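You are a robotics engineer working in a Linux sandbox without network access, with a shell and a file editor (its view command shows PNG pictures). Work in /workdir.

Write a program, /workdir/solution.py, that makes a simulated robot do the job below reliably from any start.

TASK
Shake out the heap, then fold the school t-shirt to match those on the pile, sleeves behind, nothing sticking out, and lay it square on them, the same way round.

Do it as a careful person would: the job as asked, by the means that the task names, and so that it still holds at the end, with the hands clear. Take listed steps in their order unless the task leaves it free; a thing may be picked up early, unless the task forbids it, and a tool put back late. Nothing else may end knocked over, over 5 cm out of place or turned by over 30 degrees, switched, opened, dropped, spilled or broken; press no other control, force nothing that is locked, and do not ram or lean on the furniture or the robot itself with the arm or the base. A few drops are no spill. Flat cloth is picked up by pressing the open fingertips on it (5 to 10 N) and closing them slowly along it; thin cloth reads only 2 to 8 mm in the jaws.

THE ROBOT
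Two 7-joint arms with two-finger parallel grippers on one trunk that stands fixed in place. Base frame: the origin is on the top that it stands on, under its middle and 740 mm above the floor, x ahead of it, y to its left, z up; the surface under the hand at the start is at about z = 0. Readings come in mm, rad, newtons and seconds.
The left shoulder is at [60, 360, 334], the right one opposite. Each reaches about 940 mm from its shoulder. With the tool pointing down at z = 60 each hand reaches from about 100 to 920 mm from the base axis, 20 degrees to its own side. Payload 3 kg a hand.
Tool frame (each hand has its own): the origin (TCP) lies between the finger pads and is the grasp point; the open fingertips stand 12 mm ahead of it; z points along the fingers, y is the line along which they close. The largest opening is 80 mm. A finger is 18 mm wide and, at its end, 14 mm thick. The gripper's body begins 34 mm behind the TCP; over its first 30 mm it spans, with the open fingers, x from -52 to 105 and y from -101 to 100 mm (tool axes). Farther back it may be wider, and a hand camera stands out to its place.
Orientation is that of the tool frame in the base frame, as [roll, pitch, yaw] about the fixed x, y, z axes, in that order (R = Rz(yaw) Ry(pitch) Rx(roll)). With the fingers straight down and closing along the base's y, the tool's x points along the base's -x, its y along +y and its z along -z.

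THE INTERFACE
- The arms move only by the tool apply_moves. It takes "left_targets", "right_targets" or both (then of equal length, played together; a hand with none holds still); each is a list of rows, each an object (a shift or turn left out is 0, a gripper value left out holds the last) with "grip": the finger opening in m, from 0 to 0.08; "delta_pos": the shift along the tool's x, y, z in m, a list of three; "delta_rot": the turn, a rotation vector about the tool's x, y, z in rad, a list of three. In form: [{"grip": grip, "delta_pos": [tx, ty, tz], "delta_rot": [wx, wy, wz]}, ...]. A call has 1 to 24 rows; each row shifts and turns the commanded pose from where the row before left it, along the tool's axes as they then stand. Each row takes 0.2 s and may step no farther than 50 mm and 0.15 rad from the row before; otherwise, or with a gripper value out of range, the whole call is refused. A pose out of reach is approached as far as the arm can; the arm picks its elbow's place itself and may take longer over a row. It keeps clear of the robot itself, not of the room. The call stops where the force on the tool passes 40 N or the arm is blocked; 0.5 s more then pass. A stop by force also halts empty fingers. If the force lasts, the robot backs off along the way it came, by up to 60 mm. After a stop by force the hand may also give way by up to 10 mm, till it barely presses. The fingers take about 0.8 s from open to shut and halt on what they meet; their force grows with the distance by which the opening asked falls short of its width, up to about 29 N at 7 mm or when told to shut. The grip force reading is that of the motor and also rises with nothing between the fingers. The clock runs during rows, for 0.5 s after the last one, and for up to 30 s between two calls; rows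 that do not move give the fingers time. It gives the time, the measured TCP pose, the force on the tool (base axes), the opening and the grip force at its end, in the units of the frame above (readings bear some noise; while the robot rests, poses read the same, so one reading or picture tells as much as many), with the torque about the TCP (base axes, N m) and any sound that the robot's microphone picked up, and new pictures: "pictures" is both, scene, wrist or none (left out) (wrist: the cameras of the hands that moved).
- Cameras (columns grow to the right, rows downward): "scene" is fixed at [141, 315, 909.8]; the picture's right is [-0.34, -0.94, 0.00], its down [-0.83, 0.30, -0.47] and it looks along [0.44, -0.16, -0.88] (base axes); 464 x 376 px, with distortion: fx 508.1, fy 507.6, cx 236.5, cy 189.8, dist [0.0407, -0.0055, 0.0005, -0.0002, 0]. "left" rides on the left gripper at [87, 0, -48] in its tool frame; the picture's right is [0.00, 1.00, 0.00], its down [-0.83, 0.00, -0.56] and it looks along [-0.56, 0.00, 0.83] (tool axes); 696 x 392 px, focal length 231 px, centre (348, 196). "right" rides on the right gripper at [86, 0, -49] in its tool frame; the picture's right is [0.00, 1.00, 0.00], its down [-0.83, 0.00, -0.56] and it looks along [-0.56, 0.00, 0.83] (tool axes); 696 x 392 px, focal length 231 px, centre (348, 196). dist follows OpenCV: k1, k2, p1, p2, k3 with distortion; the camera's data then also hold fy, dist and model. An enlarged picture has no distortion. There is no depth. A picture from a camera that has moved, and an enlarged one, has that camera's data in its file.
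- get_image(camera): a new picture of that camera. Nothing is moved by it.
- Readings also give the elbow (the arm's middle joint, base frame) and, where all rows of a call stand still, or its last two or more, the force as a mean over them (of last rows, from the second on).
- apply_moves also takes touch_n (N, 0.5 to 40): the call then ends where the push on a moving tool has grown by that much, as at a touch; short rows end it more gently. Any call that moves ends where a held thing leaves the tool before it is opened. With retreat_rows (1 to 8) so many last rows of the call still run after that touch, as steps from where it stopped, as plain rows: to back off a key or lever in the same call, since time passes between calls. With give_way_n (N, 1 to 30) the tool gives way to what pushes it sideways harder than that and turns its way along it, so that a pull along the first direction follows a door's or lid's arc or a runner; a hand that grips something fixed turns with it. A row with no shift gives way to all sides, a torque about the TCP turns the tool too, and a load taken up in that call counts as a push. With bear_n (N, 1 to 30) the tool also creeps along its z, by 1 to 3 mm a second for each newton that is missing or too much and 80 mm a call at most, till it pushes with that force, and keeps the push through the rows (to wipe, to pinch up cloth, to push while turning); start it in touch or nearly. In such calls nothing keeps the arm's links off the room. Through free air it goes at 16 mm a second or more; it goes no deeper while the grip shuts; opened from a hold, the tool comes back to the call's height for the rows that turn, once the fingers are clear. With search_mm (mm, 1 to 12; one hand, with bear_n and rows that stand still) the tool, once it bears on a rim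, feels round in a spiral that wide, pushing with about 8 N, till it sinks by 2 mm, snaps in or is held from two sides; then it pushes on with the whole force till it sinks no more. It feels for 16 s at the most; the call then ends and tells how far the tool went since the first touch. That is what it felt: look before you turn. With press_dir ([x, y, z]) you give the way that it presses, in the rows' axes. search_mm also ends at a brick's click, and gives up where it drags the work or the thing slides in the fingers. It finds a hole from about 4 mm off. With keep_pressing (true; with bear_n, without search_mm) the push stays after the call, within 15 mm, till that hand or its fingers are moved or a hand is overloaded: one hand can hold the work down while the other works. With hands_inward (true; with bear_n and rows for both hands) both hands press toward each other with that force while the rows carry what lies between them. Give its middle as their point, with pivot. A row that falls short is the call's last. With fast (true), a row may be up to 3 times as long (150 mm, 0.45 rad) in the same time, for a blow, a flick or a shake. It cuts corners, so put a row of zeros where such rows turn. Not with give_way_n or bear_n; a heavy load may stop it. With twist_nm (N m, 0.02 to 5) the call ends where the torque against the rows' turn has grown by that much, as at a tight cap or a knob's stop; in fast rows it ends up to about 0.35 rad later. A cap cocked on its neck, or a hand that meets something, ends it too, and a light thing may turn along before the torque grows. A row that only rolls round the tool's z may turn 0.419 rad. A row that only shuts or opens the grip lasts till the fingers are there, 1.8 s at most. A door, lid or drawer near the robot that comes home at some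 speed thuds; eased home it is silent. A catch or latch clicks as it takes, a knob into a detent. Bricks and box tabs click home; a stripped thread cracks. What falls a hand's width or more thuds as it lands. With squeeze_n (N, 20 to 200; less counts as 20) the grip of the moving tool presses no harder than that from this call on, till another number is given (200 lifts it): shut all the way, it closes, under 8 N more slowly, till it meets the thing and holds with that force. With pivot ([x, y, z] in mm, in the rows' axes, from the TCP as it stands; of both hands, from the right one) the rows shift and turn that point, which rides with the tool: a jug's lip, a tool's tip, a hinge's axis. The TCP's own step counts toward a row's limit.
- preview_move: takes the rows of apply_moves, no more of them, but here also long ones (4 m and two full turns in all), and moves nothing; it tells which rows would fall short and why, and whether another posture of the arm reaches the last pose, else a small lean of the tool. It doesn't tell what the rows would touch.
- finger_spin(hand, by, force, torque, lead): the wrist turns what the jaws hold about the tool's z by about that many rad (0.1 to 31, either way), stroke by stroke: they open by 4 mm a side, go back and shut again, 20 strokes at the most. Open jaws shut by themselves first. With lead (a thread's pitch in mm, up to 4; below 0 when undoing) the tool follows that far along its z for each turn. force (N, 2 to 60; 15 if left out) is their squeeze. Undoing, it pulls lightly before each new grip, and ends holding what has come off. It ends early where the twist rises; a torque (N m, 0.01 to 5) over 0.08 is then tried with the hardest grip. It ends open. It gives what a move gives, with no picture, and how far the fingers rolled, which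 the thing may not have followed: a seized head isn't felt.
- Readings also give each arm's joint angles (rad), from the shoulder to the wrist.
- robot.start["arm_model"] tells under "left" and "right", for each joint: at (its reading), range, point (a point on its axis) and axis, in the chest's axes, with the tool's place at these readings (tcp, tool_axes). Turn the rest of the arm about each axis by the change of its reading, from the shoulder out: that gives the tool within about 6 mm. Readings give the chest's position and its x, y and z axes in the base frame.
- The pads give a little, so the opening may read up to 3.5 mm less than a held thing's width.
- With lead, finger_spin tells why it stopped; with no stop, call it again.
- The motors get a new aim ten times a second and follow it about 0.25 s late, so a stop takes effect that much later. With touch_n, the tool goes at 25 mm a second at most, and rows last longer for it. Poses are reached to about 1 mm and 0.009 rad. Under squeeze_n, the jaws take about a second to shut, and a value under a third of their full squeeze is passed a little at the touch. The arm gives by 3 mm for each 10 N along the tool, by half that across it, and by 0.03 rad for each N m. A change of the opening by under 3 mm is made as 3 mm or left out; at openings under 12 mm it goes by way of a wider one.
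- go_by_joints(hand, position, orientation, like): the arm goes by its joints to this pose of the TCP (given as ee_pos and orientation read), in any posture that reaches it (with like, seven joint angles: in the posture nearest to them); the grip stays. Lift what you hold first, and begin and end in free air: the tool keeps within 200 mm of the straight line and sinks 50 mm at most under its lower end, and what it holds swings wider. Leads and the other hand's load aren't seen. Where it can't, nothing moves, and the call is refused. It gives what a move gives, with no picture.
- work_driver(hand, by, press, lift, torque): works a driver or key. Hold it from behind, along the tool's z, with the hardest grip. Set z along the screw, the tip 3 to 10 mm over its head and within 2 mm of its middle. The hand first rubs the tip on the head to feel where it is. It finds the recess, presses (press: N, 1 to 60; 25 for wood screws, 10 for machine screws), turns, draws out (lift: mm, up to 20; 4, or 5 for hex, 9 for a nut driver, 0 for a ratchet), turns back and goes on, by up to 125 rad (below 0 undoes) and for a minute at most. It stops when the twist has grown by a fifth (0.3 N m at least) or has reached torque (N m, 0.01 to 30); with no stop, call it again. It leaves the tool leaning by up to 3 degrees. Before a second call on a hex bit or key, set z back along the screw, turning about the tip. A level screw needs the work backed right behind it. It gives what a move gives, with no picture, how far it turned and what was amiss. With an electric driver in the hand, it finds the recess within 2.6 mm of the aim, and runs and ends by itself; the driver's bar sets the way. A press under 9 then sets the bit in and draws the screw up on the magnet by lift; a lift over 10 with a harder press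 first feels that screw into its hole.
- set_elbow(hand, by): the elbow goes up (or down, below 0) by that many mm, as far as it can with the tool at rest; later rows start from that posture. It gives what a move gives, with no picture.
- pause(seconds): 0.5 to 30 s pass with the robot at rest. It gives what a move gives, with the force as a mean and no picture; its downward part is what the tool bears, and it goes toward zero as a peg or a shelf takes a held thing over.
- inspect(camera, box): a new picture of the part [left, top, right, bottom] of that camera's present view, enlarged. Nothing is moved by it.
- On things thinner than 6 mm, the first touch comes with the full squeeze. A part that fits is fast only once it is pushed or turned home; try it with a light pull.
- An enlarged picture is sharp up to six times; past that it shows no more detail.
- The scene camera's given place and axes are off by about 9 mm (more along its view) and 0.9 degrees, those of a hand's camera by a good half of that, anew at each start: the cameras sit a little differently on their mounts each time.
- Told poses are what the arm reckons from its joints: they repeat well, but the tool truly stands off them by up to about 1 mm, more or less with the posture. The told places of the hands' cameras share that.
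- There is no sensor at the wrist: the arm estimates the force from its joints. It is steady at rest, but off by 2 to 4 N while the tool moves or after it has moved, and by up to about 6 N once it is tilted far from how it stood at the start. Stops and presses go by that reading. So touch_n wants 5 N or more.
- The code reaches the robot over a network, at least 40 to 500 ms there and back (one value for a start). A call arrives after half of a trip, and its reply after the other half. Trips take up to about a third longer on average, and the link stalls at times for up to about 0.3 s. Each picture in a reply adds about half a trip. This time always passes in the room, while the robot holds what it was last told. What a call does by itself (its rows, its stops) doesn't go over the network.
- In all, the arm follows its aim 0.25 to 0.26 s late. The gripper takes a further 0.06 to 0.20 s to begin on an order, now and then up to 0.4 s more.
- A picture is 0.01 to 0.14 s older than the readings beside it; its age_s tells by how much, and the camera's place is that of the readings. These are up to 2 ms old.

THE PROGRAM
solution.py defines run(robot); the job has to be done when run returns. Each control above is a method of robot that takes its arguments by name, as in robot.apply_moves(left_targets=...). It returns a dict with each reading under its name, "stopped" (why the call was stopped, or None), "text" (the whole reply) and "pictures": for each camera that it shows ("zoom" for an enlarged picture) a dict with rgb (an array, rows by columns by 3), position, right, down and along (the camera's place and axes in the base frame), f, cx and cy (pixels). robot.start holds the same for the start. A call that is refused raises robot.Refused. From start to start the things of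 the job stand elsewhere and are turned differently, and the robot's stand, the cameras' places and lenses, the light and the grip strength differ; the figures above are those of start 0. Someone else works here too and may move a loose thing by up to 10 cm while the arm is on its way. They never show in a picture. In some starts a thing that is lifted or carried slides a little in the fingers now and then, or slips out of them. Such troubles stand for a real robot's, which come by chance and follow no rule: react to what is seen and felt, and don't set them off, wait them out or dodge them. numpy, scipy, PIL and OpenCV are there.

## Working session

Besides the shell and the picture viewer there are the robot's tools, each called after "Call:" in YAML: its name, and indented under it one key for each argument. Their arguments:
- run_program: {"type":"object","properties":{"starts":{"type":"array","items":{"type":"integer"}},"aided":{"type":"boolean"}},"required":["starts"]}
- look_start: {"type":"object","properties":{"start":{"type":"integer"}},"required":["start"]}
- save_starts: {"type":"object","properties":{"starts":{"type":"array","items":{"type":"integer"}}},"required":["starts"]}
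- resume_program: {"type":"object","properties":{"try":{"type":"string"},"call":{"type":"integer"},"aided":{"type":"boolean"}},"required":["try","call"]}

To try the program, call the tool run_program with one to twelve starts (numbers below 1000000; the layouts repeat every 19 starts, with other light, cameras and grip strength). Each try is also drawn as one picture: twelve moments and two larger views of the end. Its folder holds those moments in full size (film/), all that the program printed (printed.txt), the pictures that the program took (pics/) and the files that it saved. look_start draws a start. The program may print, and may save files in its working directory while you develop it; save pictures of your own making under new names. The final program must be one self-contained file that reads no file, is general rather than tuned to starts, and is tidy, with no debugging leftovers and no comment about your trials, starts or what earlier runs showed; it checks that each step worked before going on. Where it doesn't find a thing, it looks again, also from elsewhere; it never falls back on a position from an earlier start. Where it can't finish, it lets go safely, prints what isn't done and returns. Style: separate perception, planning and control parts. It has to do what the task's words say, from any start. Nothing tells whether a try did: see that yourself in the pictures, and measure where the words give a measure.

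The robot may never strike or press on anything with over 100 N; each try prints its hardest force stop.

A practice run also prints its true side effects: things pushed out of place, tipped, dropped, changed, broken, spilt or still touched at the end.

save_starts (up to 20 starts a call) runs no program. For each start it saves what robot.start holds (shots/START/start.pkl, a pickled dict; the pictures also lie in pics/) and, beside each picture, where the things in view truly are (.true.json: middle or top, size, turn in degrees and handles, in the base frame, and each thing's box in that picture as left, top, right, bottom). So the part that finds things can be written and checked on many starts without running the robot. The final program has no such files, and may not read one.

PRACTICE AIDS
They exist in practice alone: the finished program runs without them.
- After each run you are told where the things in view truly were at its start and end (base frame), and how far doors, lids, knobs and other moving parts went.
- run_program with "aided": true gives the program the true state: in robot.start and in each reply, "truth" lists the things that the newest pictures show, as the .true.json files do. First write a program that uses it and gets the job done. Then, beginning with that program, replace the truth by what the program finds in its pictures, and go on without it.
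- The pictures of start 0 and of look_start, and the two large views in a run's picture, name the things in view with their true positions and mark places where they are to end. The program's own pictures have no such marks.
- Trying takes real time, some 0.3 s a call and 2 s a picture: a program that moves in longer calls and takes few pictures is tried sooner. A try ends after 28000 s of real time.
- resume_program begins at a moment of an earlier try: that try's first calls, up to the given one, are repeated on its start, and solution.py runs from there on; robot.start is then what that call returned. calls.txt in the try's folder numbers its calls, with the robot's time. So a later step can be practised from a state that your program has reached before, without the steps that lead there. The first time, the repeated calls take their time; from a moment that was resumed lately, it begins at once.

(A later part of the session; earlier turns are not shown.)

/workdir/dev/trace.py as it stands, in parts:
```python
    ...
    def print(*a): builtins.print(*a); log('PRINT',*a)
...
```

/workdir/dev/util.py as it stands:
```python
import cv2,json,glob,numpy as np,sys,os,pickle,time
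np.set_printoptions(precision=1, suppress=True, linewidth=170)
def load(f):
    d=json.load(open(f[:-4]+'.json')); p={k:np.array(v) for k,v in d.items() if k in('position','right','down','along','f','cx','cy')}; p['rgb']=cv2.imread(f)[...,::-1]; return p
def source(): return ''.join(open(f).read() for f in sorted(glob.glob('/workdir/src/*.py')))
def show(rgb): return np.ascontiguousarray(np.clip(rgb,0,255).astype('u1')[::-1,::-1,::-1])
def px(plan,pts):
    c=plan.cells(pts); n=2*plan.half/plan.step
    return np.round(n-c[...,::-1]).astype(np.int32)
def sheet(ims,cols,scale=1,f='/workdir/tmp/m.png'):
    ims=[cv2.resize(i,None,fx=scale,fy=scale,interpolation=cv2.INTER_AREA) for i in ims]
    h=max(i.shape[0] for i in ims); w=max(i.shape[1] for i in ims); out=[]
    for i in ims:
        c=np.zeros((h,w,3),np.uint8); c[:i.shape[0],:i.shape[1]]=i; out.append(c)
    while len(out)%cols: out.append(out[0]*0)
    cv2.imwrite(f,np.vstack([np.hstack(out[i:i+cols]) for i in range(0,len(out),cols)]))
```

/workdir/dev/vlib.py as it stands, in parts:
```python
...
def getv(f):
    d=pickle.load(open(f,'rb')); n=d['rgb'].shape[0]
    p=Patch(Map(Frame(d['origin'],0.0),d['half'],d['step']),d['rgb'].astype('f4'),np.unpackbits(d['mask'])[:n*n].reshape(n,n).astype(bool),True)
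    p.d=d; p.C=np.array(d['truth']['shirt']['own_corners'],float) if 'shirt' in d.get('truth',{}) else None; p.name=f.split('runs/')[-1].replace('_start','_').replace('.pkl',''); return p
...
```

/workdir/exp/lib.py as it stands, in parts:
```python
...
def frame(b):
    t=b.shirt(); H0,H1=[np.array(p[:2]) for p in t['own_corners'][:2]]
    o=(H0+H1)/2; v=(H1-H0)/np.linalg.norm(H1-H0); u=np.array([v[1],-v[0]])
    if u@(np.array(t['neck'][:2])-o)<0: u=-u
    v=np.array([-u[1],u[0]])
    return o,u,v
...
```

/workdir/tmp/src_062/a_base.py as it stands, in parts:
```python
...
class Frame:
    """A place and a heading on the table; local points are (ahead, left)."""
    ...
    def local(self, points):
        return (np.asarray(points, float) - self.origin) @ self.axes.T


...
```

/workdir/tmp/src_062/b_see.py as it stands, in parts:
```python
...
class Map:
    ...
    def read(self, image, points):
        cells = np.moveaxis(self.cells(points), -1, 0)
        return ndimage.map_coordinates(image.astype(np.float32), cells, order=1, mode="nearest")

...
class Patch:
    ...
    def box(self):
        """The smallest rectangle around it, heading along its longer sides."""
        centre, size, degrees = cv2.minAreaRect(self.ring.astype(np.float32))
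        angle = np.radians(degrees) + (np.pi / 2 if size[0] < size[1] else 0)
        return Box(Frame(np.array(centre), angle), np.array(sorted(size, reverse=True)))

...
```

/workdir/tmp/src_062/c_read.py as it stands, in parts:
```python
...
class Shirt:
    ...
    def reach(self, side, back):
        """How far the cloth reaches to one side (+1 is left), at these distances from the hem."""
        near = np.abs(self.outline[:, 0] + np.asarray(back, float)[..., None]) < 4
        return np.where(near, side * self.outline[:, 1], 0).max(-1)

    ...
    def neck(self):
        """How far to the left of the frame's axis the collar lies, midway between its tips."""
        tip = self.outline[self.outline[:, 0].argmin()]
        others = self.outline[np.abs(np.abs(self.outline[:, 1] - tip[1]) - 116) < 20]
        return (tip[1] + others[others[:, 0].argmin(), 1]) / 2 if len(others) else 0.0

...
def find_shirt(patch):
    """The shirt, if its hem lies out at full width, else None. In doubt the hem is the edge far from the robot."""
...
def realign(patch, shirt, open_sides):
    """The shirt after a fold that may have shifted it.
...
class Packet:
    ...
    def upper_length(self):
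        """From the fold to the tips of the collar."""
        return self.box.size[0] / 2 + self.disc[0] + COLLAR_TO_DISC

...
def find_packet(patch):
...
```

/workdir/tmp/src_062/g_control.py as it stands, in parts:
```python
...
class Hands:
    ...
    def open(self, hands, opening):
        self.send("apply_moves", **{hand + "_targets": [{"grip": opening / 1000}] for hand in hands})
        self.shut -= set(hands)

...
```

```bash
cd /workdir; cat src/a_base.py | sed -n 1,83p; sed -n 125,204p src/e_plan.py
```

```text
"""Shake out a t-shirt, fold it like those on the pile and lay it on them.

Lengths are in mm and angles in rad, in the robot's base frame. The file has
five parts: geometry, perception, planning, control and the job itself.
"""
import contextlib
import functools
import itertools
from dataclasses import dataclass, replace

import cv2
import numpy as np
from scipy import ndimage, optimize, signal, stats
from scipy.spatial.transform import Rotation

HANDS = ("left", "right")


class Trouble(Exception):
    """A step did not work; the job looks again and goes on from what it sees."""


class FellShort(Trouble):
    """An arm could not take the posture that its way asked for."""


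# ------------------------------------------------------------------ geometry

def unit(angle):
    return np.stack([np.cos(angle), np.sin(angle)], -1)


def heading(vector):
    vector = np.asarray(vector)
    return np.arctan2(vector[..., 1], vector[..., 0])


def wrap(angle, about=0.0, period=2 * np.pi):
    return (angle - about + period / 2) % period - period / 2 + about


def norm(vector):
    return np.linalg.norm(vector, axis=-1)


@dataclass
class Frame:
    """A place and a heading on the table; local points are (ahead, left)."""
    origin: np.ndarray
    angle: float

    @property
    def axes(self):
        return unit(self.angle + np.array([0, np.pi / 2]))

    def world(self, points):
        return self.origin + np.asarray(points, float) @ self.axes

    def local(self, points):
        return (np.asarray(points, float) - self.origin) @ self.axes.T


@dataclass
class Box:
    """A rectangle on the table, centred on its frame."""
    frame: Frame
    size: np.ndarray

    def corners(self):
        return self.frame.world(np.array([[1, 1], [-1, 1], [-1, -1], [1, -1]]) * self.size / 2)

    def distance(self, points):
        """Distance from the outline, below zero inside."""
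        over = np.abs(self.frame.local(points)) - self.size / 2
        return norm(np.maximum(over, 0)) + np.minimum(over.max(-1), 0)

    def grown(self, by):
        return Box(self.frame, self.size + 2 * by)

    @staticmethod
    def between(frame, low, high):
        low, high = np.asarray(low, float), np.asarray(high, float)
        return Box(Frame(frame.world((low + high) / 2), frame.angle), high - low)
    span, middle = grips[0].point - grips[1].point, (grips[0].point + grips[1].point) / 2
    hang = frame.world([-0.7 * drop, 0])
    plans = []
    for hands in (HANDS, HANDS[::-1]):
        natural = -np.pi / 2 + np.pi * (hands != HANDS)
        first, last = wrap(heading(span) + natural), wrap(frame.angle + np.pi / 2 + natural)
        if max(abs(first), abs(last)) > 2.1:
            continue
        turn, options = last - first, {}
        for hand, grip, side in zip(hands, grips, SIDES):
            options[hand] = []
            for cost, keys in grip.starts():
                carried = keys[0][3] + turn
                for extra in [0.0] + [wrap(frame.angle + flip - carried) for flip in (0, np.pi)]:
                    way = [pose(middle + (hang - middle) * t + side * unit(heading(span) + turn * t) * norm(span) / 2,
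                                z, keys[0][3] + (turn + extra) * t)
                           for t, z in ((0, 110), (0.3, 270), (0.65, 400), (1, drop + 60))]
                    way += lay_keys(frame, side * width / 2, carried + extra, drop, inset)
                    options[hand].append((cost + 3 * abs(extra), keys + way))
        plan = room.choose(options)
        plans.append(plan and (plan[0] - 4 * abs(turn), plan[1]))
    return best_plan(plans)


def plan_spread(room, pairs, angle, drop):
    """Hang the shirt from one of these pairs of grips and lay it out along a heading; gives the action and its frame."""
    away = np.cos(angle) > 0
    footprint = [(x, side * y) for x, y in ((20, 235 if away else 185), (-150, 170), (-0.9 * drop, 165)) for side in SIDES]
    pinches = [(hand, (x, side * np.cos(angle) * y)) for x, y in ((-275, 140), (0, 225))[:1 + away] for hand, side in zip(HANDS, SIDES)]
    width = max(norm(pairs[0][0].point - pairs[0][1].point), 440)
    for frame in places(room, footprint, around(angle), pinches, count=14):
        plan = best_plan(plan_hang(room, pair, frame, width, drop, inset=0 if away else 50) for pair in pairs)
        if plan:
            return *plan, frame, drop
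    return None


def plan_lay(room, holding, frame, width, drop):
    """The way down for a shirt that hangs from both hands, as near to the frame as they can."""
    across = frame.local([holding[hand][:2] for hand in HANDS])[:, 1]
    sides = np.sign(across - across.mean())
    for back, inset, narrower in sorted(itertools.product((0, 15, 30, 60, 100), (0, 20, 40, 70), (0, 50, 150)), key=lambda c: 2 * c[0] + c[1] + c[2]):
        nearer = Frame(frame.world([-back, 0]), frame.angle)
        plan = room.choose({hand: [(0.0, [holding[hand]] + lay_keys(nearer, side * (width - narrower) / 2, holding[hand][3], drop, inset))]
                            for hand, side in zip(HANDS, sides)})
        if plan:
            return plan[1]
    raise Trouble("no room to lay the shirt down")


def plan_set_down(room, poses, holding):
    """Ways to lower what hangs from the hands, if possible over the free middle of the table."""
    held = np.mean([poses[hand] for hand in holding], 0)
    for share in (1.0, 0.7, 0.4) if held[2] > CRUISE else ():
        moved = {hand: shifted(here, share * (SWEET_SPOT + [0, 60] - held[:2])) for hand, here in poses.items()}
        plan = room.choose({hand: [(0.0, [poses[hand], key, at_height(key, 45 if hand in holding else key[2])])] for hand, key in moved.items()})
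        if plan:
            return plan[1]
    floors = {hand: 45 + PILE_TOP * (room.pile.distance(poses[hand][:2]) < 110) for hand in holding}
    return {hand: [at_height(poses[hand], min(poses[hand][2], floors[hand]))] for hand in holding}


def plan_look(room, point, height, hands):
    """A pose from which one hand's camera looks down on a point; the first of the hands that is near enough."""
    for hand in sorted(hands, key=lambda hand: max(room.arms[hand].radius(point), 640)):
        arm = room.arms[hand]
        for radius in np.arange(max(arm.radius(point) + 40, 300), 280, -20):
            key = arm.at(arm.azimuth(point), radius, height, 0.45)
            if arm.reach_slack(key) > 35 and room.choose({hand: [(0.0, [key, key])]}):
                return hand, key
    raise Trouble("no pose to look from")


def plan_sightings(room, hand, point):
    """Poses from which a hand's camera sees a point from different sides and heights."""
    arm = room.arms[hand]
    keys = [shifted(arm.at(arm.azimuth(point) + aside, arm.radius(point) + out, z, lean), turn=turn)
            for aside, out, z, turn, lean in ((0.0, 90, 250, 0.0, 0.5), (0.45, 110, 390, -1.5, 0.0), (0.0, 60, 440, 0.0, 0.45),
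                                              (-0.45, 110, 400, 1.4, 0.0), (0.0, 170, 420, 2.4, -0.2))]
    return [key for key in keys if room.choose({hand: [(0.0, [key, key])]})]
```

```bash
cd /workdir; python - <<'EOF'
import pickle,numpy as np,glob
for k in (1,11,0):
    s=pickle.load(open(f'shots/{k}/start.pkl','rb'))
    print(k,s['left_ee_pos'],s['right_ee_pos'],s['left_joint angles'],s['right_joint angles'],s['chest position'])
    print(np.array(s['arm_model']['left']['range']).T, np.array(s['arm_model']['left']['point'])[0],np.array(s['arm_model']['right']['point'])[0])
    import json
    for f in glob.glob(f'shots/{k}/pics/*.true.json'):
        t=json.load(open(f)); t=t['things'] if isinstance(t,dict) and 'things' in t else t
        for x in t: print('   ',f[-20:],x['name'],x.get('centre'),x.get('size'),x.get('yaw'))
EOF
ls runs/033_start1 runs/034_start11 runs/033_start1/pics runs/034_start11/pics; head -30 runs/033_start1/log.txt | cut -c1-250; head -20 runs/034_start11/log.txt | cut -c1-250
```

```text
1 [616.5, 124.4, 346.2] [490.7, -362.3, 351.4] [0.316, 0.161, 0.091, 1.827, -0.016, 1.154, 0.41] [0.014, -0.368, -0.017, 2.409, -0.007, 1.101, 0.0] [-0.2, 0.1, 334.1]
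[[-2.86234 -1.72788 -2.86234  0.10472 -2.86234 -0.57596 -3.64774]
 [ 2.86234  1.72788  2.86234  3.03687  2.86234  3.12414  2.07694]] [ 60. 360.   0.] [  60. -360.    0.]
    /000_scene.true.json blue school t-shirt [237.0, -86.0, 32.0] None None
    /000_right.true.json blue school t-shirt [237.0, -86.0, 32.0] None None
    s/000_left.true.json blue school t-shirt [237.0, -86.0, 32.0] None None
11 [605.4, 235.7, 303.1] [537.7, -148.3, 358.8] [0.138, 0.063, 0.089, 2.068, -0.007, 1.011, 0.229] [0.319, -0.094, 0.096, 2.11, 0.01, 1.126, 0.408] [0.1, -0.2, 333.9]
[[-2.86234 -1.72788 -2.86234  0.10472 -2.86234 -0.57596 -3.64774]
 [ 2.86234  1.72788  2.86234  3.03687  2.86234  3.12414  2.07694]] [ 60. 360.   0.] [  60. -360.    0.]
    /000_scene.true.json blue school t-shirt [510.0, 38.0, 32.0] None None
    /000_right.true.json blue school t-shirt [510.0, 38.0, 32.0] None None
    s/000_left.true.json blue school t-shirt [510.0, 38.0, 32.0] None None
0 [397.3, 540.7, 277.6] [562.2, 3.2, 319.7] [-0.532, -0.438, 0.04, 2.669, 0.021, 0.909, -0.51] [0.55, 0.227, 0.084, 1.806, -0.021, 1.11, 0.641] [-0.0, 0.1, 333.9]
[[-2.86234 -1.72788 -2.86234  0.10472 -2.86234 -0.57596 -3.64774]
 [ 2.86234  1.72788  2.86234  3.03687  2.86234  3.12414  2.07694]] [ 60. 360.   0.] [  60. -360.    0.]
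    /000_scene.true.json blue school t-shirt [548.0, 330.0, 32.0] None None
    /000_scene.true.json dial [800.0, -140.0, 208.0] None None
    /000_scene.true.json kitchen timer [800.0, -140.0, 177.0] [62.0, 62.0, 34.0] 0.0
    /000_scene.true.json empty can [970.0, -100.0, 219.0] [66.0, 66.0, 118.0] 0.0
    /000_right.true.json blue school t-shirt [548.0, 330.0, 32.0] None None
    /000_right.true.json dial [800.0, -140.0, 208.0] None None
    /000_right.true.json kitchen timer [800.0, -140.0, 177.0] [62.0, 62.0, 34.0] 0.0
    /000_right.true.json empty can [970.0, -100.0, 219.0] [66.0, 66.0, 118.0] 0.0
    s/000_left.true.json blue school t-shirt [548.0, 330.0, 32.0] None None
    s/000_left.true.json dial [800.0, -140.0, 208.0] None None
    s/000_left.true.json kitchen timer [800.0, -140.0, 177.0] [62.0, 62.0, 34.0] 0.0
    s/000_left.true.json empty can [970.0, -100.0, 219.0] [66.0, 66.0, 118.0] 0.0
runs/033_start1:
pics

runs/033_start1/pics:
000_left.json
000_left.png
000_right.json
000_right.png
000_scene.json
000_scene.png

runs/034_start11:
pics

runs/034_start11/pics:
000_left.json
000_left.png
000_right.json
000_right.png
000_scene.json
000_scene.pnghead: cannot open 'runs/033_start1/log.txt' for reading: No such file or directory
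head: cannot open 'runs/034_start11/log.txt' for reading: No such file or directory
```

```bash
cd /workdir; ls runs/007_start1/pics runs/007_start11/pics | tr '\n' ' '; cat runs/007_start1/printed.txt | head -20 | cut -c1-200; python - <<'EOF'
import cv2,glob,numpy as np
rows=[]
for k in (1,11):
    fs=[f for f in sorted(glob.glob(f'/workdir/runs/007_start{k}/pics/*.png')) if 'scene' not in f]
    ims=[cv2.resize(cv2.imread(f),(620,350)) for f in fs][:6]
    ims+= [np.zeros_like(ims[0])]*(6-len(ims))
    rows+= [np.concatenate(ims[:3],1),np.concatenate(ims[3:],1)]
cv2.imwrite('/workdir/tmp/m.png',np.concatenate(rows))
EOF
cat src/b_see.py | sed -n 125,231p
```

```text
runs/007_start1/pics: 000_left.json 000_left.png 000_right.json 000_right.png 000_scene.json 000_scene.png 001_left.json 001_left.png 001_right.json 001_right.png 002_left.json 002_left.png 002_right.json 002_right.png 004_left.json 004_left.png 004_right.json 004_right.png  runs/007_start11/pics: 000_left.json 000_left.png 000_right.json 000_right.png 000_scene.json 000_scene.png 001_left.json 001_left.png 001_right.json 001_right.png 002_left.json 002_left.png 002_right.json 002_right.png 004_left.json 004_left.png 004_right.json 004_right.png #1  t=2.2 real=6 l:[399.8 300.6 550.6] F[ 0.   1.7 -1.1] w79.9 r:[ 430.4 -359.8  550. ] F[-0.1  2.   0. ] w79.9 
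#2  t=6.3 real=14 l:[122.1 723.8 552.8] F[ 2.4  0.5 -0.5] w79.9 r:[ 122.5 -725.3  549.7] F[0.1 1.1 0.1] w79.9 
#3  t=10.1 real=21 l:[-273.6  518.   550.7] F[2.3 1.3 1.6] w79.9 r:[-274.5 -518.5  550.9] F[-0.2  2.4 -1.2] w79.9 
time: 10.1
left_ee_pos: [-273.6, 518.0, 550.7]
left_orientation: [-3.136, -0.591, -0.437]
left_wrist_force: [2.3, 1.3, 1.6]
left_wrist_torque: [-0.06, 0.24, -0.18]
left_grip_width: 79.9
left_gripper_force: 0.2
left_joint angles: [-1.178, -0.555, -1.115, 1.621, -0.218, 2.297, 0.51]
left_elbow: [-60.0, 263.0, 621.9]
right_ee_pos: [-274.5, -518.5, 550.9]
right_orientation: [-3.141, -0.597, 0.442]
right_wrist_force: [-0.2, 2.4, -1.2]
right_wrist_torque: [-0.11, -0.15, -0.14]
right_grip_width: 79.9
right_gripper_force: 0.0
right_joint angles: [-1.246, -0.471, -1.112, 1.62, -0.188, 2.288, 0.424]
right_elbow: [-45.1, -279.0, 632.0]
class Patch:
    """One connected piece of blue cloth in a top view."""
    plan: Map
    rgb: np.ndarray
    mask: np.ndarray
    whole: bool

    def __post_init__(self):
        self.area = self.mask.sum() * self.plan.step ** 2
        self.centre = self.plan.world(np.argwhere(self.mask).mean(0))
        contours = cv2.findContours(self.mask.astype(np.uint8), cv2.RETR_EXTERNAL, cv2.CHAIN_APPROX_NONE)[0]
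        ring = self.plan.world(max(contours, key=len)[:, 0, ::-1])
        ring = ndimage.gaussian_filter1d(ring, 1.5, axis=0, mode="wrap")
        if cv2.contourArea(ring.astype(np.float32), True) < 0:
            ring = ring[::-1]
        along = np.r_[0, np.cumsum(norm(np.diff(ring, axis=0)))]
        ticks = np.arange(0, along[-1], RING_STEP)
        self.ring = np.stack([np.interp(ticks, along, c) for c in ring.T], -1)

    def depths(self):
        return (ndimage.distance_transform_edt(self.mask) - ndimage.distance_transform_edt(~self.mask)) * self.plan.step

    def depth(self, points):
        """How far points lie inside the outline."""
        return self.plan.read(self.depths, points)

    def nearest(self, point):
        return self.ring[norm(self.ring - point).argmin()]

    def box(self):
        """The smallest rectangle around it, heading along its longer sides."""
        centre, size, degrees = cv2.minAreaRect(self.ring.astype(np.float32))
        angle = np.radians(degrees) + (np.pi / 2 if size[0] < size[1] else 0)
        return Box(Frame(np.array(centre), angle), np.array(sorted(size, reverse=True)))

    def marks(self):
        """The points of the chest print that show: those of the disc, and those of the lettering."""
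        colour = log_colour(self.rgb, 0.8 / self.plan.step)
        inner = ndimage.binary_erosion(self.mask, iterations=max(1, int(4 / self.plan.step)))
        pale = inner & (colour[..., 0] > np.median(colour[..., 0][self.mask]) + 0.6)
        warmth = colour[..., 0] - colour[..., 2]
        disc = ndimage.binary_opening(pale & (warmth > 0.35), iterations=max(1, int(2 / self.plan.step)))
        rim = ndimage.binary_dilation(disc, iterations=max(2, int(7 / self.plan.step)))
        return [self.plan.world(np.argwhere(m)) for m in (disc, pale & ~rim & (warmth > -0.3))]


def hidden_by(box, picture, points, z):
    """Which points at height z the pile hides from a camera."""
    eye = np.asarray(picture["position"])
    shares = [(eye[2] - height) / (eye[2] - z) for height in (z, PILE_TOP / 2, PILE_TOP + 4)]
    return np.min([box.distance(eye[:2] + (points - eye[:2]) * share) for share in shares], 0) < 15


def find_patches(picture, plan, z, allowed=None):
    """The pieces of blue cloth in a picture, taken to lie at height z, largest first."""
    rgb, seen = plan.draw(picture, z)
    blue = is_blue(rgb, 1.0 / plan.step) & seen
    if allowed is not None:
        blue &= allowed(plan.points())
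    labels, count = ndimage.label(ndimage.binary_opening(ndimage.binary_fill_holes(blue), iterations=2))
    unseen = ~ndimage.binary_erosion(seen, iterations=3)
    masks = [labels == k for k in range(1, count + 1)]
    patches = [Patch(plan, rgb, m, not (m & unseen).any()) for m in masks if m.sum() * plan.step ** 2 > 6000]
    return sorted(patches, key=lambda patch: -patch.area)


def printed_box(patch):
    """The rectangle of a folded shirt that lies front up, heading toward its collar, or None."""
    box = patch.box()
    disc, letters = patch.marks()
    cell = patch.plan.step ** 2
    if len(disc) * cell < 500 or len(letters) * cell < 100 or patch.area < 0.8 * box.size.prod():
        return None
    quarters = round(wrap(heading(disc.mean(0) - np.median(letters, 0)) - box.frame.angle) / (np.pi / 2))
    size = box.size[::-1] if quarters % 2 else box.size
    return Box(Frame(box.frame.origin, wrap(box.frame.angle + quarters * np.pi / 2)), size)


def find_pile(patches):
    """The pile among the patches: a folded shirt with a pale board showing around it."""
    for patch in patches:
        box = printed_box(patch)
        if box is None or not patch.whole or not 150 < box.size.min() < box.size.max() < 310:
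            continue
        colour = log_colour(patch.rgb, 0.5)
        warmth = colour[..., 0] - colour[..., 2]
        away = box.distance(patch.plan.points())
        board, beyond = warmth[(away > 2) & (away < 14)], warmth[(away > 45) & (away < 70)]
        if np.percentile(board, 35) < np.median(beyond) - 0.15:
            return box
    return None


def find_tips(patch):
    """Where the outline comes to a point, as indices of the ring."""
    ring, span = patch.ring, int(30 / RING_STEP)
    turn = wrap(heading(np.roll(ring, -span, 0) - ring) - heading(ring - np.roll(ring, span, 0)))
    peaks = signal.find_peaks(np.tile(turn, 3), height=0.6, distance=span * 0.8)[0] - len(ring)
    return peaks[(peaks >= 0) & (peaks < len(ring))]


def inward(patch, point):
    """The heading from a point of the outline into the cloth."""
    cells = np.argwhere(patch.mask)
    near = cells[norm(cells - patch.plan.cells(point)) * patch.plan.step < 45]
    return heading(patch.plan.world(near.mean(0)) - point)
```

View /workdir/tmp/m.png

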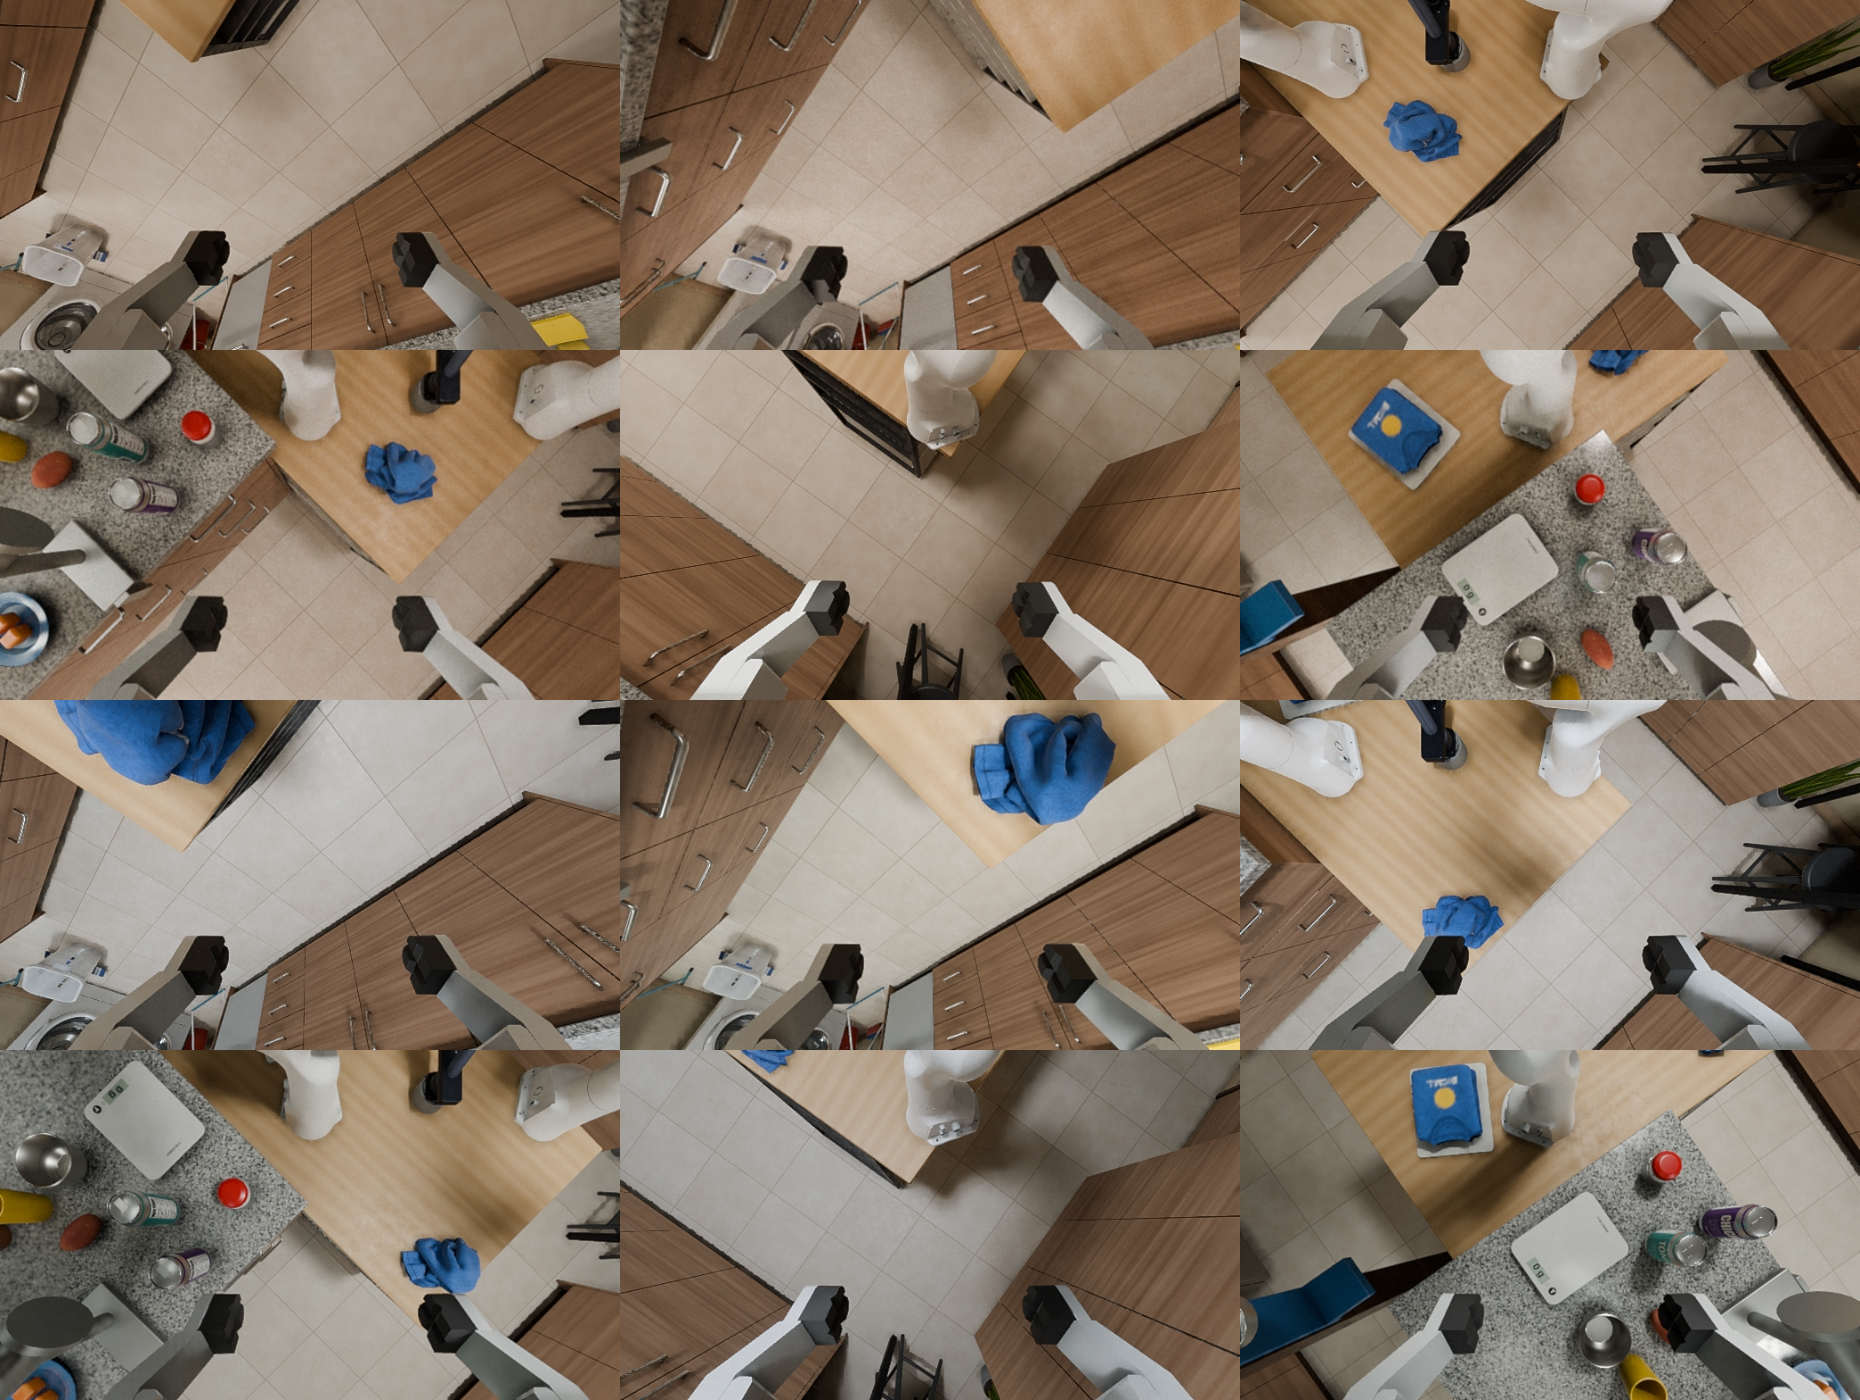

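```bash
cd /workdir; cat dev/vlib.py; python - <<'EOF'
exec(open('/workdir/dev/vlib.py').read())
ims=[]
for d in sorted(glob.glob('/workdir/runs/062_*')):
    vs=[getv(f) for f in sorted(glob.glob(d+'/v*.pkl'))]
    p=vs[0]; t=p.d['truth']['folded school t-shirt top']; fr=Frame(np.array(t['centre'][:2]),np.radians(t['yaw']+90))
    r=fr.local(p.ring); s=f"{p.name} pile x {r[:,0].min():.0f} {r[:,0].max():.0f} y {r[:,1].min():.0f} {r[:,1].max():.0f}"
    for q in vs:
        if q.d['kind']=='look' and q.d['steps'][-4:]==['flat','fold','fold','fold']:
            k=find_packet(q); r=k.box.frame.local(q.ring); s+=f" | table {np.ptp(r,axis=0).round()}"
        if q.d['kind']!='look' and q.d['steps'][-1:]==['stack']:
            r=fr.local(q.ring); s+=f" | on x {r[:,0].min():.0f} {r[:,0].max():.0f} y {r[:,1].min():.0f} {r[:,1].max():.0f}"
    print(s)
EOF
```

```text
exec(open('/workdir/dev/util.py').read()); exec(source())
def getv(f):
    d=pickle.load(open(f,'rb')); n=d['rgb'].shape[0]
    p=Patch(Map(Frame(d['origin'],0.0),d['half'],d['step']),d['rgb'].astype('f4'),np.unpackbits(d['mask'])[:n*n].reshape(n,n).astype(bool),True)
    p.d=d; p.C=np.array(d['truth']['shirt']['own_corners'],float) if 'shirt' in d.get('truth',{}) else None; p.name=f.split('runs/')[-1].replace('_start','_').replace('.pkl',''); return p
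def drawv(p,gain=1.4,crop=(60,60)):
    im=show(p.rgb*gain)
    if p.C is not None:
        for k,c in enumerate(p.C):
            q=px(p.plan,c[:2]); cv2.circle(im,tuple(map(int,q)),5,(0,0,255),-1); cv2.putText(im,['H0','H1','S2','S3'][k],(int(q[0])+8,int(q[1])),0,0.7,(0,255,255),2)
    return im
def trim(im,p,a=(110,60),text=''):
    im=np.ascontiguousarray(im[a[0]:-a[0],a[1]:-a[1]]); cv2.putText(im,p.name+' '+text,(5,22),0,0.75,(255,255,255),2); return im
def roomof(p,k=16):
    st=pickle.load(open(f'/workdir/shots/{k}/start.pkl','rb')); room=Room({h:Arm(st,h) for h in HANDS}); r=p.d['room']
    room.table=Box(Frame(r[0],r[1]),r[2]); room.pile=Box(Frame(r[3],r[4]),r[5]); return room
062_138/v00 pile x -110 109 y -90 90 | table [224. 200.] | on x -111 110 y -107 97
062_139/v00 pile x -108 108 y -92 86 | table [229. 198.] | on x -126 103 y -110 102
062_140/v00 pile x -109 109 y -88 90 | table [227. 192.] | on x -116 104 y -100 96
062_141/v00 pile x -111 107 y -92 88 | table [222. 197.] | on x -124 103 y -103 101
062_142/v00 pile x -110 109 y -90 90 | table [228. 194.] | on x -121 114 y -99 98
062_143/v00 pile x -110 107 y -86 93 | table [215. 189.] | on x -117 106 y -94 101
062_145/v00 pile x -108 112 y -91 89 | table [237. 202.] | on x -120 107 y -108 95
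062_146/v00 pile x -107 110 y -88 91 | table [220. 182.] | on x -107 106 y -97 99
062_147/v00 pile x -108 109 y -86 92 | table [208. 201.] | on x -105 107 y -95 109
062_148/v00 pile x -111 109 y -92 90 | table [240. 211.]
062_149/v00 pile x -109 110 y -90 89 | table [228. 197.] | on x -115 106 y -98 102
062_150/v00 pile x -108 111 y -90 91 | table [234. 193.] | on x -111 113 y -108 96
```

```bash
cd /workdir; cat > tmp/wd.py <<'EOF'
exec(open('/workdir/dev/vlib.py').read())
np.set_printoptions(precision=0,suppress=True,linewidth=220)
for pat in sys.argv[1:]:
 for d in sorted(glob.glob('/workdir/runs/'+pat)):
    vs=[getv(f) for f in sorted(glob.glob(d+'/v*.pkl'))]
    for i,p in enumerate(vs[:-1]):
        if p.d['kind']=='look' and p.d['steps'][-3:]==['flat','fold','fold']:
            s0=find_shirt(vs[i-2]); s=realign(p,s0,[]); b=np.linspace(30,s.length-60,7)
            k=find_packet(vs[i+1])
            if not k: continue
            r=k.box.frame.local(k.patch.ring); xs=np.linspace(-0.4,0.35,4)*k.box.size[0]
            L,R=[np.array([(sd*r[np.abs(r[:,0]-x)<4,1]).max() for x in xs]) for sd in (1,-1)]
            print(p.name,'strip',s.reach(1,b)+s.reach(-1,b),'bow',(s.reach(1,b)-s.reach(-1,b))/2,'neck',round(s.neck()),'packet',L+R,'disc',k.disc,round(k.upper_length()))
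EOF
python tmp/wd.py '062_*' '059_*'
```

```text
062_138/v06 strip [193. 192. 190. 187. 184. 184. 185.] bow [ 2. -1.  1. -1. -0.  1. -0.] neck 1 packet [191. 199. 198. 190.] disc [-5.  2.] 220
062_139/v09 strip [161. 162. 172. 182. 188. 191. 196.] bow [-3.  2.  1. -2. -3. -1.  1.] neck 2 packet [191. 192. 196. 195.] disc [-5. 10.] 221
062_140/v06 strip [184. 185. 183. 181. 176. 175. 174.] bow [ 4.  1. -0. -0. -1. -0.  1.] neck 2 packet [188. 187. 188. 182.] disc [-10.  -2.] 216
062_141/v08 strip [181. 182. 183. 180. 176. 177. 172.] bow [-1. -0. -0.  0. -1. -1.  1.] neck 12 packet [185. 193. 188. 187.] disc [-9. 14.] 215
062_142/v08 strip [188. 189. 189. 187. 184. 183. 183.] bow [ 2.  1. -0. -1. -1.  0.  3.] neck -1 packet [189. 188. 190. 182.] disc [-9.  1.] 218
062_143/v08 strip [184. 179. 176. 173. 166. 163. 162.] bow [-1. -0.  1.  0.  0. -0. -0.] neck -5 packet [180. 182. 186. 189.] disc [-17.  -3.] 204
062_145/v05 strip [197. 193. 182. 175. 171. 169. 164.] bow [-0.  0. -0.  1. -1. -0.  0.] neck -13 packet [190. 197. 199. 170.] disc [-3. -6.] 227
062_146/v06 strip [177. 173. 177. 175. 174. 178. 176.] bow [ 0.  0.  0.  0. -0. -0.  1.] neck 0 packet [179. 178. 177. 178.] disc [-10.   2.] 212
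062_147/v06 strip [178. 177. 177. 172. 170. 173. 172.] bow [-2. -1.  0.  2.  1.  1. -2.] neck -3 packet [175. 190. 198. 192.] disc [-18. -10.] 200
062_148/v06 strip [185. 195. 197. 194. 193. 197. 194.] bow [ 4.  1. -1. -1. -1.  0.  1.] neck 2 packet [210. 208. 206. 199.] disc [ 1. -3.] 231
062_149/v08 strip [184. 184. 184. 182. 179. 183. 183.] bow [ 0.  0. -0. -0. -0.  1.  1.] neck 3 packet [191. 191. 189. 194.] disc [-11.   3.] 214
062_150/v11 strip [189. 187. 183. 179. 174. 173. 171.] bow [ 0.  1. -1. -0. -0.  1.  2.] neck 3 packet [183. 187. 192. 171.] disc [-4. -0.] 226
059_123/v10 strip [184. 181. 182. 180. 175. 170. 167.] bow [ 1. -0. -0. -0. -0.  2.  3.] neck -2 packet [186. 185. 183. 167.] disc [-7. -4.] 221
059_124/v08 strip [185. 188. 186. 183. 181. 178. 172.] bow [-0.  0. -1. -1. -1.  2.  3.] neck 10 packet [190. 194. 192. 154.] disc [-7.  1.] 221
059_126/v06 strip [181. 180. 180. 179. 178. 179. 180.] bow [ 0. -0. -0. -1. -0.  2.  4.] neck 3 packet [184. 183. 183. 168.] disc [-6.  4.] 218
059_127/v08 strip [181. 185. 188. 189. 186. 183. 181.] bow [ 3. -0. -0.  1. -0.  0. -2.] neck -4 packet [207. 194. 195. 187.] disc [ 7. 10.] 225
059_128/v07 strip [172. 180. 186. 193. 193. 190. 181.] bow [ 1. -0.  0. -0.  1.  1. -1.] neck -11 packet [193. 190. 187. 166.] disc [-2. 11.] 225
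059_129/v06 strip [182. 182. 186. 186. 186. 189. 192.] bow [ 4.  1. -1. -1. -1.  1.  1.] neck 9 packet [196. 192. 187. 179.] disc [0. 3.] 232
059_131/v07 strip [175. 175. 173. 169. 169. 167. 165.] bow [-2. -0.  1.  0. -0. -0.  1.] neck 9 packet [178. 175. 180. 175.] disc [-14.  11.] 207
059_132/v06 strip [184. 178. 176. 175. 174. 178. 177.] bow [ 1. -2.  1.  2.  0. -2. -3.] neck 3 packet [193. 185. 188. 173.] disc [-14.   7.] 213
059_133/v08 strip [183. 184. 183. 181. 179. 182. 183.] bow [ 1. -1. -1.  1. -0.  1. -0.] neck -2 packet [187. 193. 194. 167.] disc [-9.  8.] 224
059_135/v06 strip [178. 184. 185. 185. 184. 187. 183.] bow [-3.  0. -0.  0. -1.  1. -0.] neck -4 packet [194. 191. 186. 177.] disc [-13.  -6.] 210
059_136/v06 strip [187. 187. 183. 180. 175. 179. 179.] bow [-3. -1.  1.  1. -1. -1.  1.] neck -5 packet [186. 192. 192. 168.] disc [-12.  -0.] 212
059_137/v06 strip [182. 179. 179. 179. 174. 175. 172.] bow [ 0. -1.  1. -0. -1.  1.  1.] neck -6 packet [191. 183. 184. 173.] disc [-5. -9.] 218
```

```bash
cd /workdir; cat src/g_control.py
```

```text
# ------------------------------------------------------------------- control

class Hands:
    """Moves the two hands and checks what comes of it."""

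    def __init__(self, robot, room):
        self.robot, self.room, self.reading = robot, room, robot.start
        self.shut = set()
        self.mounts = dict.fromkeys(HANDS, np.zeros(6))

    def send(self, control, **arguments):
        try:
            self.reading = getattr(self.robot, control)(**arguments)
        except self.robot.Refused as refusal:
            raise Trouble(f"refused: {refusal}") from refusal
        return self.reading

    def placed(self, hand):
        turn = Rotation.from_euler("xyz", self.reading[hand + "_orientation"]).as_matrix()
        return np.array(self.reading[hand + "_ee_pos"], float), turn

    def pose(self, hand):
        return self.room.arms[hand].pose_of(*self.placed(hand))

    def poses(self):
        return {hand: self.pose(hand) for hand in HANDS}

    def width(self, hand):
        return self.reading[hand + "_grip_width"]

    def rows(self, paths, step, turn_step=0.13):
        """Rows that take the hands through their key poses together."""
        keys = {}
        for hand, path in paths.items():
            here = self.pose(hand)
            here[3] = wrap(here[3], path[0][3])
            keys[hand] = np.array([here, *path])
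        gaps = np.max([np.maximum(norm(np.diff(k[:, :3], axis=0)) / step, np.abs(np.diff(k[:, 3:], axis=0)).max(-1) / turn_step)
                       for k in keys.values()], 0)
        elapsed = np.r_[0, np.cumsum(np.maximum(gaps, 1e-6))]
        ticks = np.linspace(0, elapsed[-1], int(np.ceil(elapsed[-1])) + 1)[1:]
        moves = {}
        for hand, k in keys.items():
            arm = self.room.arms[hand]
            dense = arm.eased(np.stack([np.interp(ticks, elapsed, column) for column in k.T], -1))
            position, turn = self.placed(hand)
            turns = np.concatenate([[turn], arm.rotation(dense)])
            moves[hand] = (turns, np.diff([position, *dense[:, :3]], axis=0),
                           Rotation.from_matrix(turns[:-1].transpose(0, 2, 1) @ turns[1:]).as_rotvec())
        parts = np.ceil(np.max([norm(move[2]) for move in moves.values()], 0) / 0.145 + 1e-9).astype(int)
        return {hand: [{"delta_pos": list(shift @ start @ Rotation.from_rotvec(spin * k / n).as_matrix() / n / 1000),
                        "delta_rot": list(spin / n)}
                       for start, shift, spin, n in zip(*move, parts) for k in range(n)]
                for hand, move in moves.items()}

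    def follow(self, paths, step=45.0, opening=None):
        """Go through the key poses, and check that the hands arrive."""
        rows = self.rows(paths, step)
        for hand, width in (opening or {}).items():
            rows[hand][0]["grip"] = width / 1000
        for first in range(0, len(next(iter(rows.values()))), 24):
            reply = self.send("apply_moves", **{hand + "_targets": r[first:first + 24] for hand, r in rows.items()})
            if reply["stopped"] or "out of reach" in reply["text"]:
                break
        if any(norm(self.placed(hand)[0] - path[-1][:3]) > 12 for hand, path in paths.items()):
            reason = reply["stopped"] or "a hand fell short of its way"
            raise FellShort(reason) if "blocked" in reason or not reply["stopped"] else Trouble(reason)

    def could_follow(self, paths, step):
        """Whether the robot itself finds the way in reach."""
        rows = self.rows(paths, step)
        try:
            return "fall short" not in self.robot.preview_move(**{hand + "_targets": r[:24] for hand, r in rows.items()})["text"]
        except self.robot.Refused:
            return False

    def first_in_reach(self, ways, step, last=None):
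        """The first of these ways that the robot can follow, up to a key pose, or None."""
        return first_plan(way for way in ways if self.could_follow(part(way, 0, last), step))

    def raise_elbow(self, hand):
        with contextlib.suppress(Trouble):
            self.send("set_elbow", hand=hand, by=300)

    def wandered(self):
        """The hands whose elbows have left the arm's upright plane."""
        offs = {hand: np.abs(self.reading[hand + "_joint angles"] - arm.joints(self.pose(hand))) for hand, arm in self.room.arms.items()}
        return [hand for hand, off in offs.items() if off[2] > 0.75 or off[4] > 1.2]

    def straighten(self):
        """Bring such arms back into their plane; their hands must be empty."""
        for hand in self.wandered():
            arm = self.room.arms[hand]
            with contextlib.suppress(Trouble):
                if self.pose(hand)[2] < CRUISE:
                    self.follow({hand: [at_height(self.pose(hand), CRUISE + 10)]})
                here = arm.eased(self.pose(hand))
                self.send("go_by_joints", hand=hand, position=list(here[:3]), like=list(arm.joints(here)),
                          orientation=list(Rotation.from_matrix(arm.rotation(here)).as_euler("xyz")))

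    def travel(self, goal, opening=None):
        """Take the empty hands to their poses; a hand without one is parked."""
        goal = {hand: goal.get(hand, self.room.parked(hand)) for hand in HANDS}
        for attempt in range(3):
            self.straighten()
            try:
                return self.follow(self.room.route(self.poses(), goal, wary=attempt > 0), opening=opening)
            except Trouble:
                if attempt == 2:
                    raise
                if attempt == 1:
                    self.separate()

    def separate(self):
        """Swing each empty hand a little to its own side, out of the other's way."""
        for hand, arm in self.room.arms.items():
            here = self.pose(hand)
            aside = 0.3 * np.sign(arm.shoulder[1])
            key = pose(arm.at(arm.azimuth(here) + aside, min(arm.radius(here), 480), 0), max(here[2], CRUISE), here[3] + aside)
            with contextlib.suppress(Trouble):
                self.follow({hand: [at_height(here, key[2]), key]})

    def scoop(self, action):
        """Press the open fingertips on the cloth and draw the outer one in to the inner one, along the table."""
        self.follow({hand: [shifted(keys[1], up=up) for up in (25, 6)] for hand, keys in action.items()})
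        steps, rows = int(max(map(opening_for, action.values())) / 12 + 1), {}
        for hand, keys in action.items():
            turn, opening = self.placed(hand)[1], opening_for(keys) / 1000
            level = turn[:, 1] * np.sign(turn[:, 1] @ (keys[2] - keys[1])[:3]) * [1, 1, -0.8]
            closing = [{"grip": opening * share, "delta_pos": list(level @ turn * opening / 2 / steps)} for share in np.linspace(1, 0, steps + 1)[1:]]
            rows[hand + "_targets"] = [{"grip": opening}] * 5 + closing + [{"grip": 0.0, "delta_pos": [1e-5, 0, 0]}] * 2
        self.shut |= set(action)
        self.send("apply_moves", bear_n=6.5, **rows)

    def approach(self, action, one_by_one):
        """Bring the open hands over the cloth, their arms upright."""
        goal, opening = {hand: keys[0] for hand, keys in action.items()}, {hand: opening_for(keys) for hand, keys in action.items()}
        if one_by_one:
            self.travel({"left": at_height(goal["left"], CRUISE + 10)})
        self.travel(goal, opening)
        if set(self.wandered()) & set(action):
            self.travel(goal, opening)

    def pinch(self, action, one_by_one=False):
        """Take hold of the cloth; a hand that gets too little of it tries once more, a little farther in."""
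        self.approach(action, one_by_one)
        self.scoop(action)
        again = {hand: keys + 0.4 * (keys[2] - keys[1]) * [1, 1, 0, 0, 0, 0] for hand, keys in action.items() if not self.holds(hand, 2.05)}
        if again:
            self.follow({hand: [shifted(self.pose(hand), up=8)] for hand in again})
            self.let_go(again, max(map(opening_for, again.values())))
            self.scoop(again)
        self.check_hold(action, 1.5)

    def holds(self, hand, least=0.8):
        return least < self.width(hand) < 25

    def check_hold(self, hands, least=0.8):
        if not all(self.holds(hand, least) for hand in hands):
            raise Trouble("no cloth between the fingers")

    def carry(self, paths, step=45.0):
        self.follow(paths, step)
        self.check_hold(paths)

    def shake(self, hands, stroke, times=2):
        """Flick the held shirt to and fro along a vector."""
        rows = {}
        for hand in hands:
            local = np.asarray(stroke) @ self.placed(hand)[1] / 1000
            rows[hand + "_targets"] = [{"delta_pos": list(local * way)} for way in (1, -1) * times + (0, 0)]
        self.send("apply_moves", fast=True, **rows)
        self.check_hold(hands)

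    def stretch(self, most):
        """Draw the hands apart till the cloth is taut between them; gives their distance."""
        span = self.placed("left")[0] - self.placed("right")[0]
        count = int(np.clip(np.ceil((most - norm(span)) / 40), 1, 24))
        step = span / norm(span) * max(most - norm(span), 2) / 2000 / count
        self.send("apply_moves", touch_n=5, **{
            hand + "_targets": [{"delta_pos": list(side * step @ self.placed(hand)[1])}] * count
            for hand, side in zip(HANDS, (1, -1))})
        self.check_hold(HANDS)
        return norm(self.placed("left")[0] - self.placed("right")[0])

    def open(self, hands, opening):
        self.send("apply_moves", **{hand + "_targets": [{"grip": opening / 1000}] for hand in hands})
        self.shut -= set(hands)

    def let_go(self, hands, opening=36.0):
        """Open the fingers and lift them clear."""
        self.open(hands, opening)
        poses = {hand: self.pose(hand) for hand in hands}
        low = {hand: [shifted(here, up=25), risen(here)] for hand, here in poses.items() if here[2] < CRUISE - 45}
        if low:
            self.follow(low, 30)

    def set_down(self):
        """After a mishap, lower whatever is still held and let go of it."""
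        holding = [hand for hand in self.shut if self.holds(hand)]
        if holding:
            with contextlib.suppress(Trouble):
                self.follow(plan_set_down(self.room, self.poses(), holding))
        self.let_go(HANDS, 50)

    def picture(self, hand):
        return corrected(self.robot.get_image(camera=hand)["pictures"][hand], self.mounts[hand])

    def close_up(self, hand, picture, points, z, margin=25.0):
        """An enlarged picture of the part of a view that holds these points."""
        corners = np.concatenate([points + margin * unit(k * np.pi / 2) for k in range(4)])
        column, row, _ = project(picture, corners, z)
        rows, columns = picture["rgb"].shape[:2]
        box = np.clip([column.min(), row.min(), column.max(), row.max()], 0, [columns, rows] * 2)
        return corrected(self.robot.inspect(camera=hand, box=[int(v) for v in box])["pictures"]["zoom"], self.mounts[hand])
```

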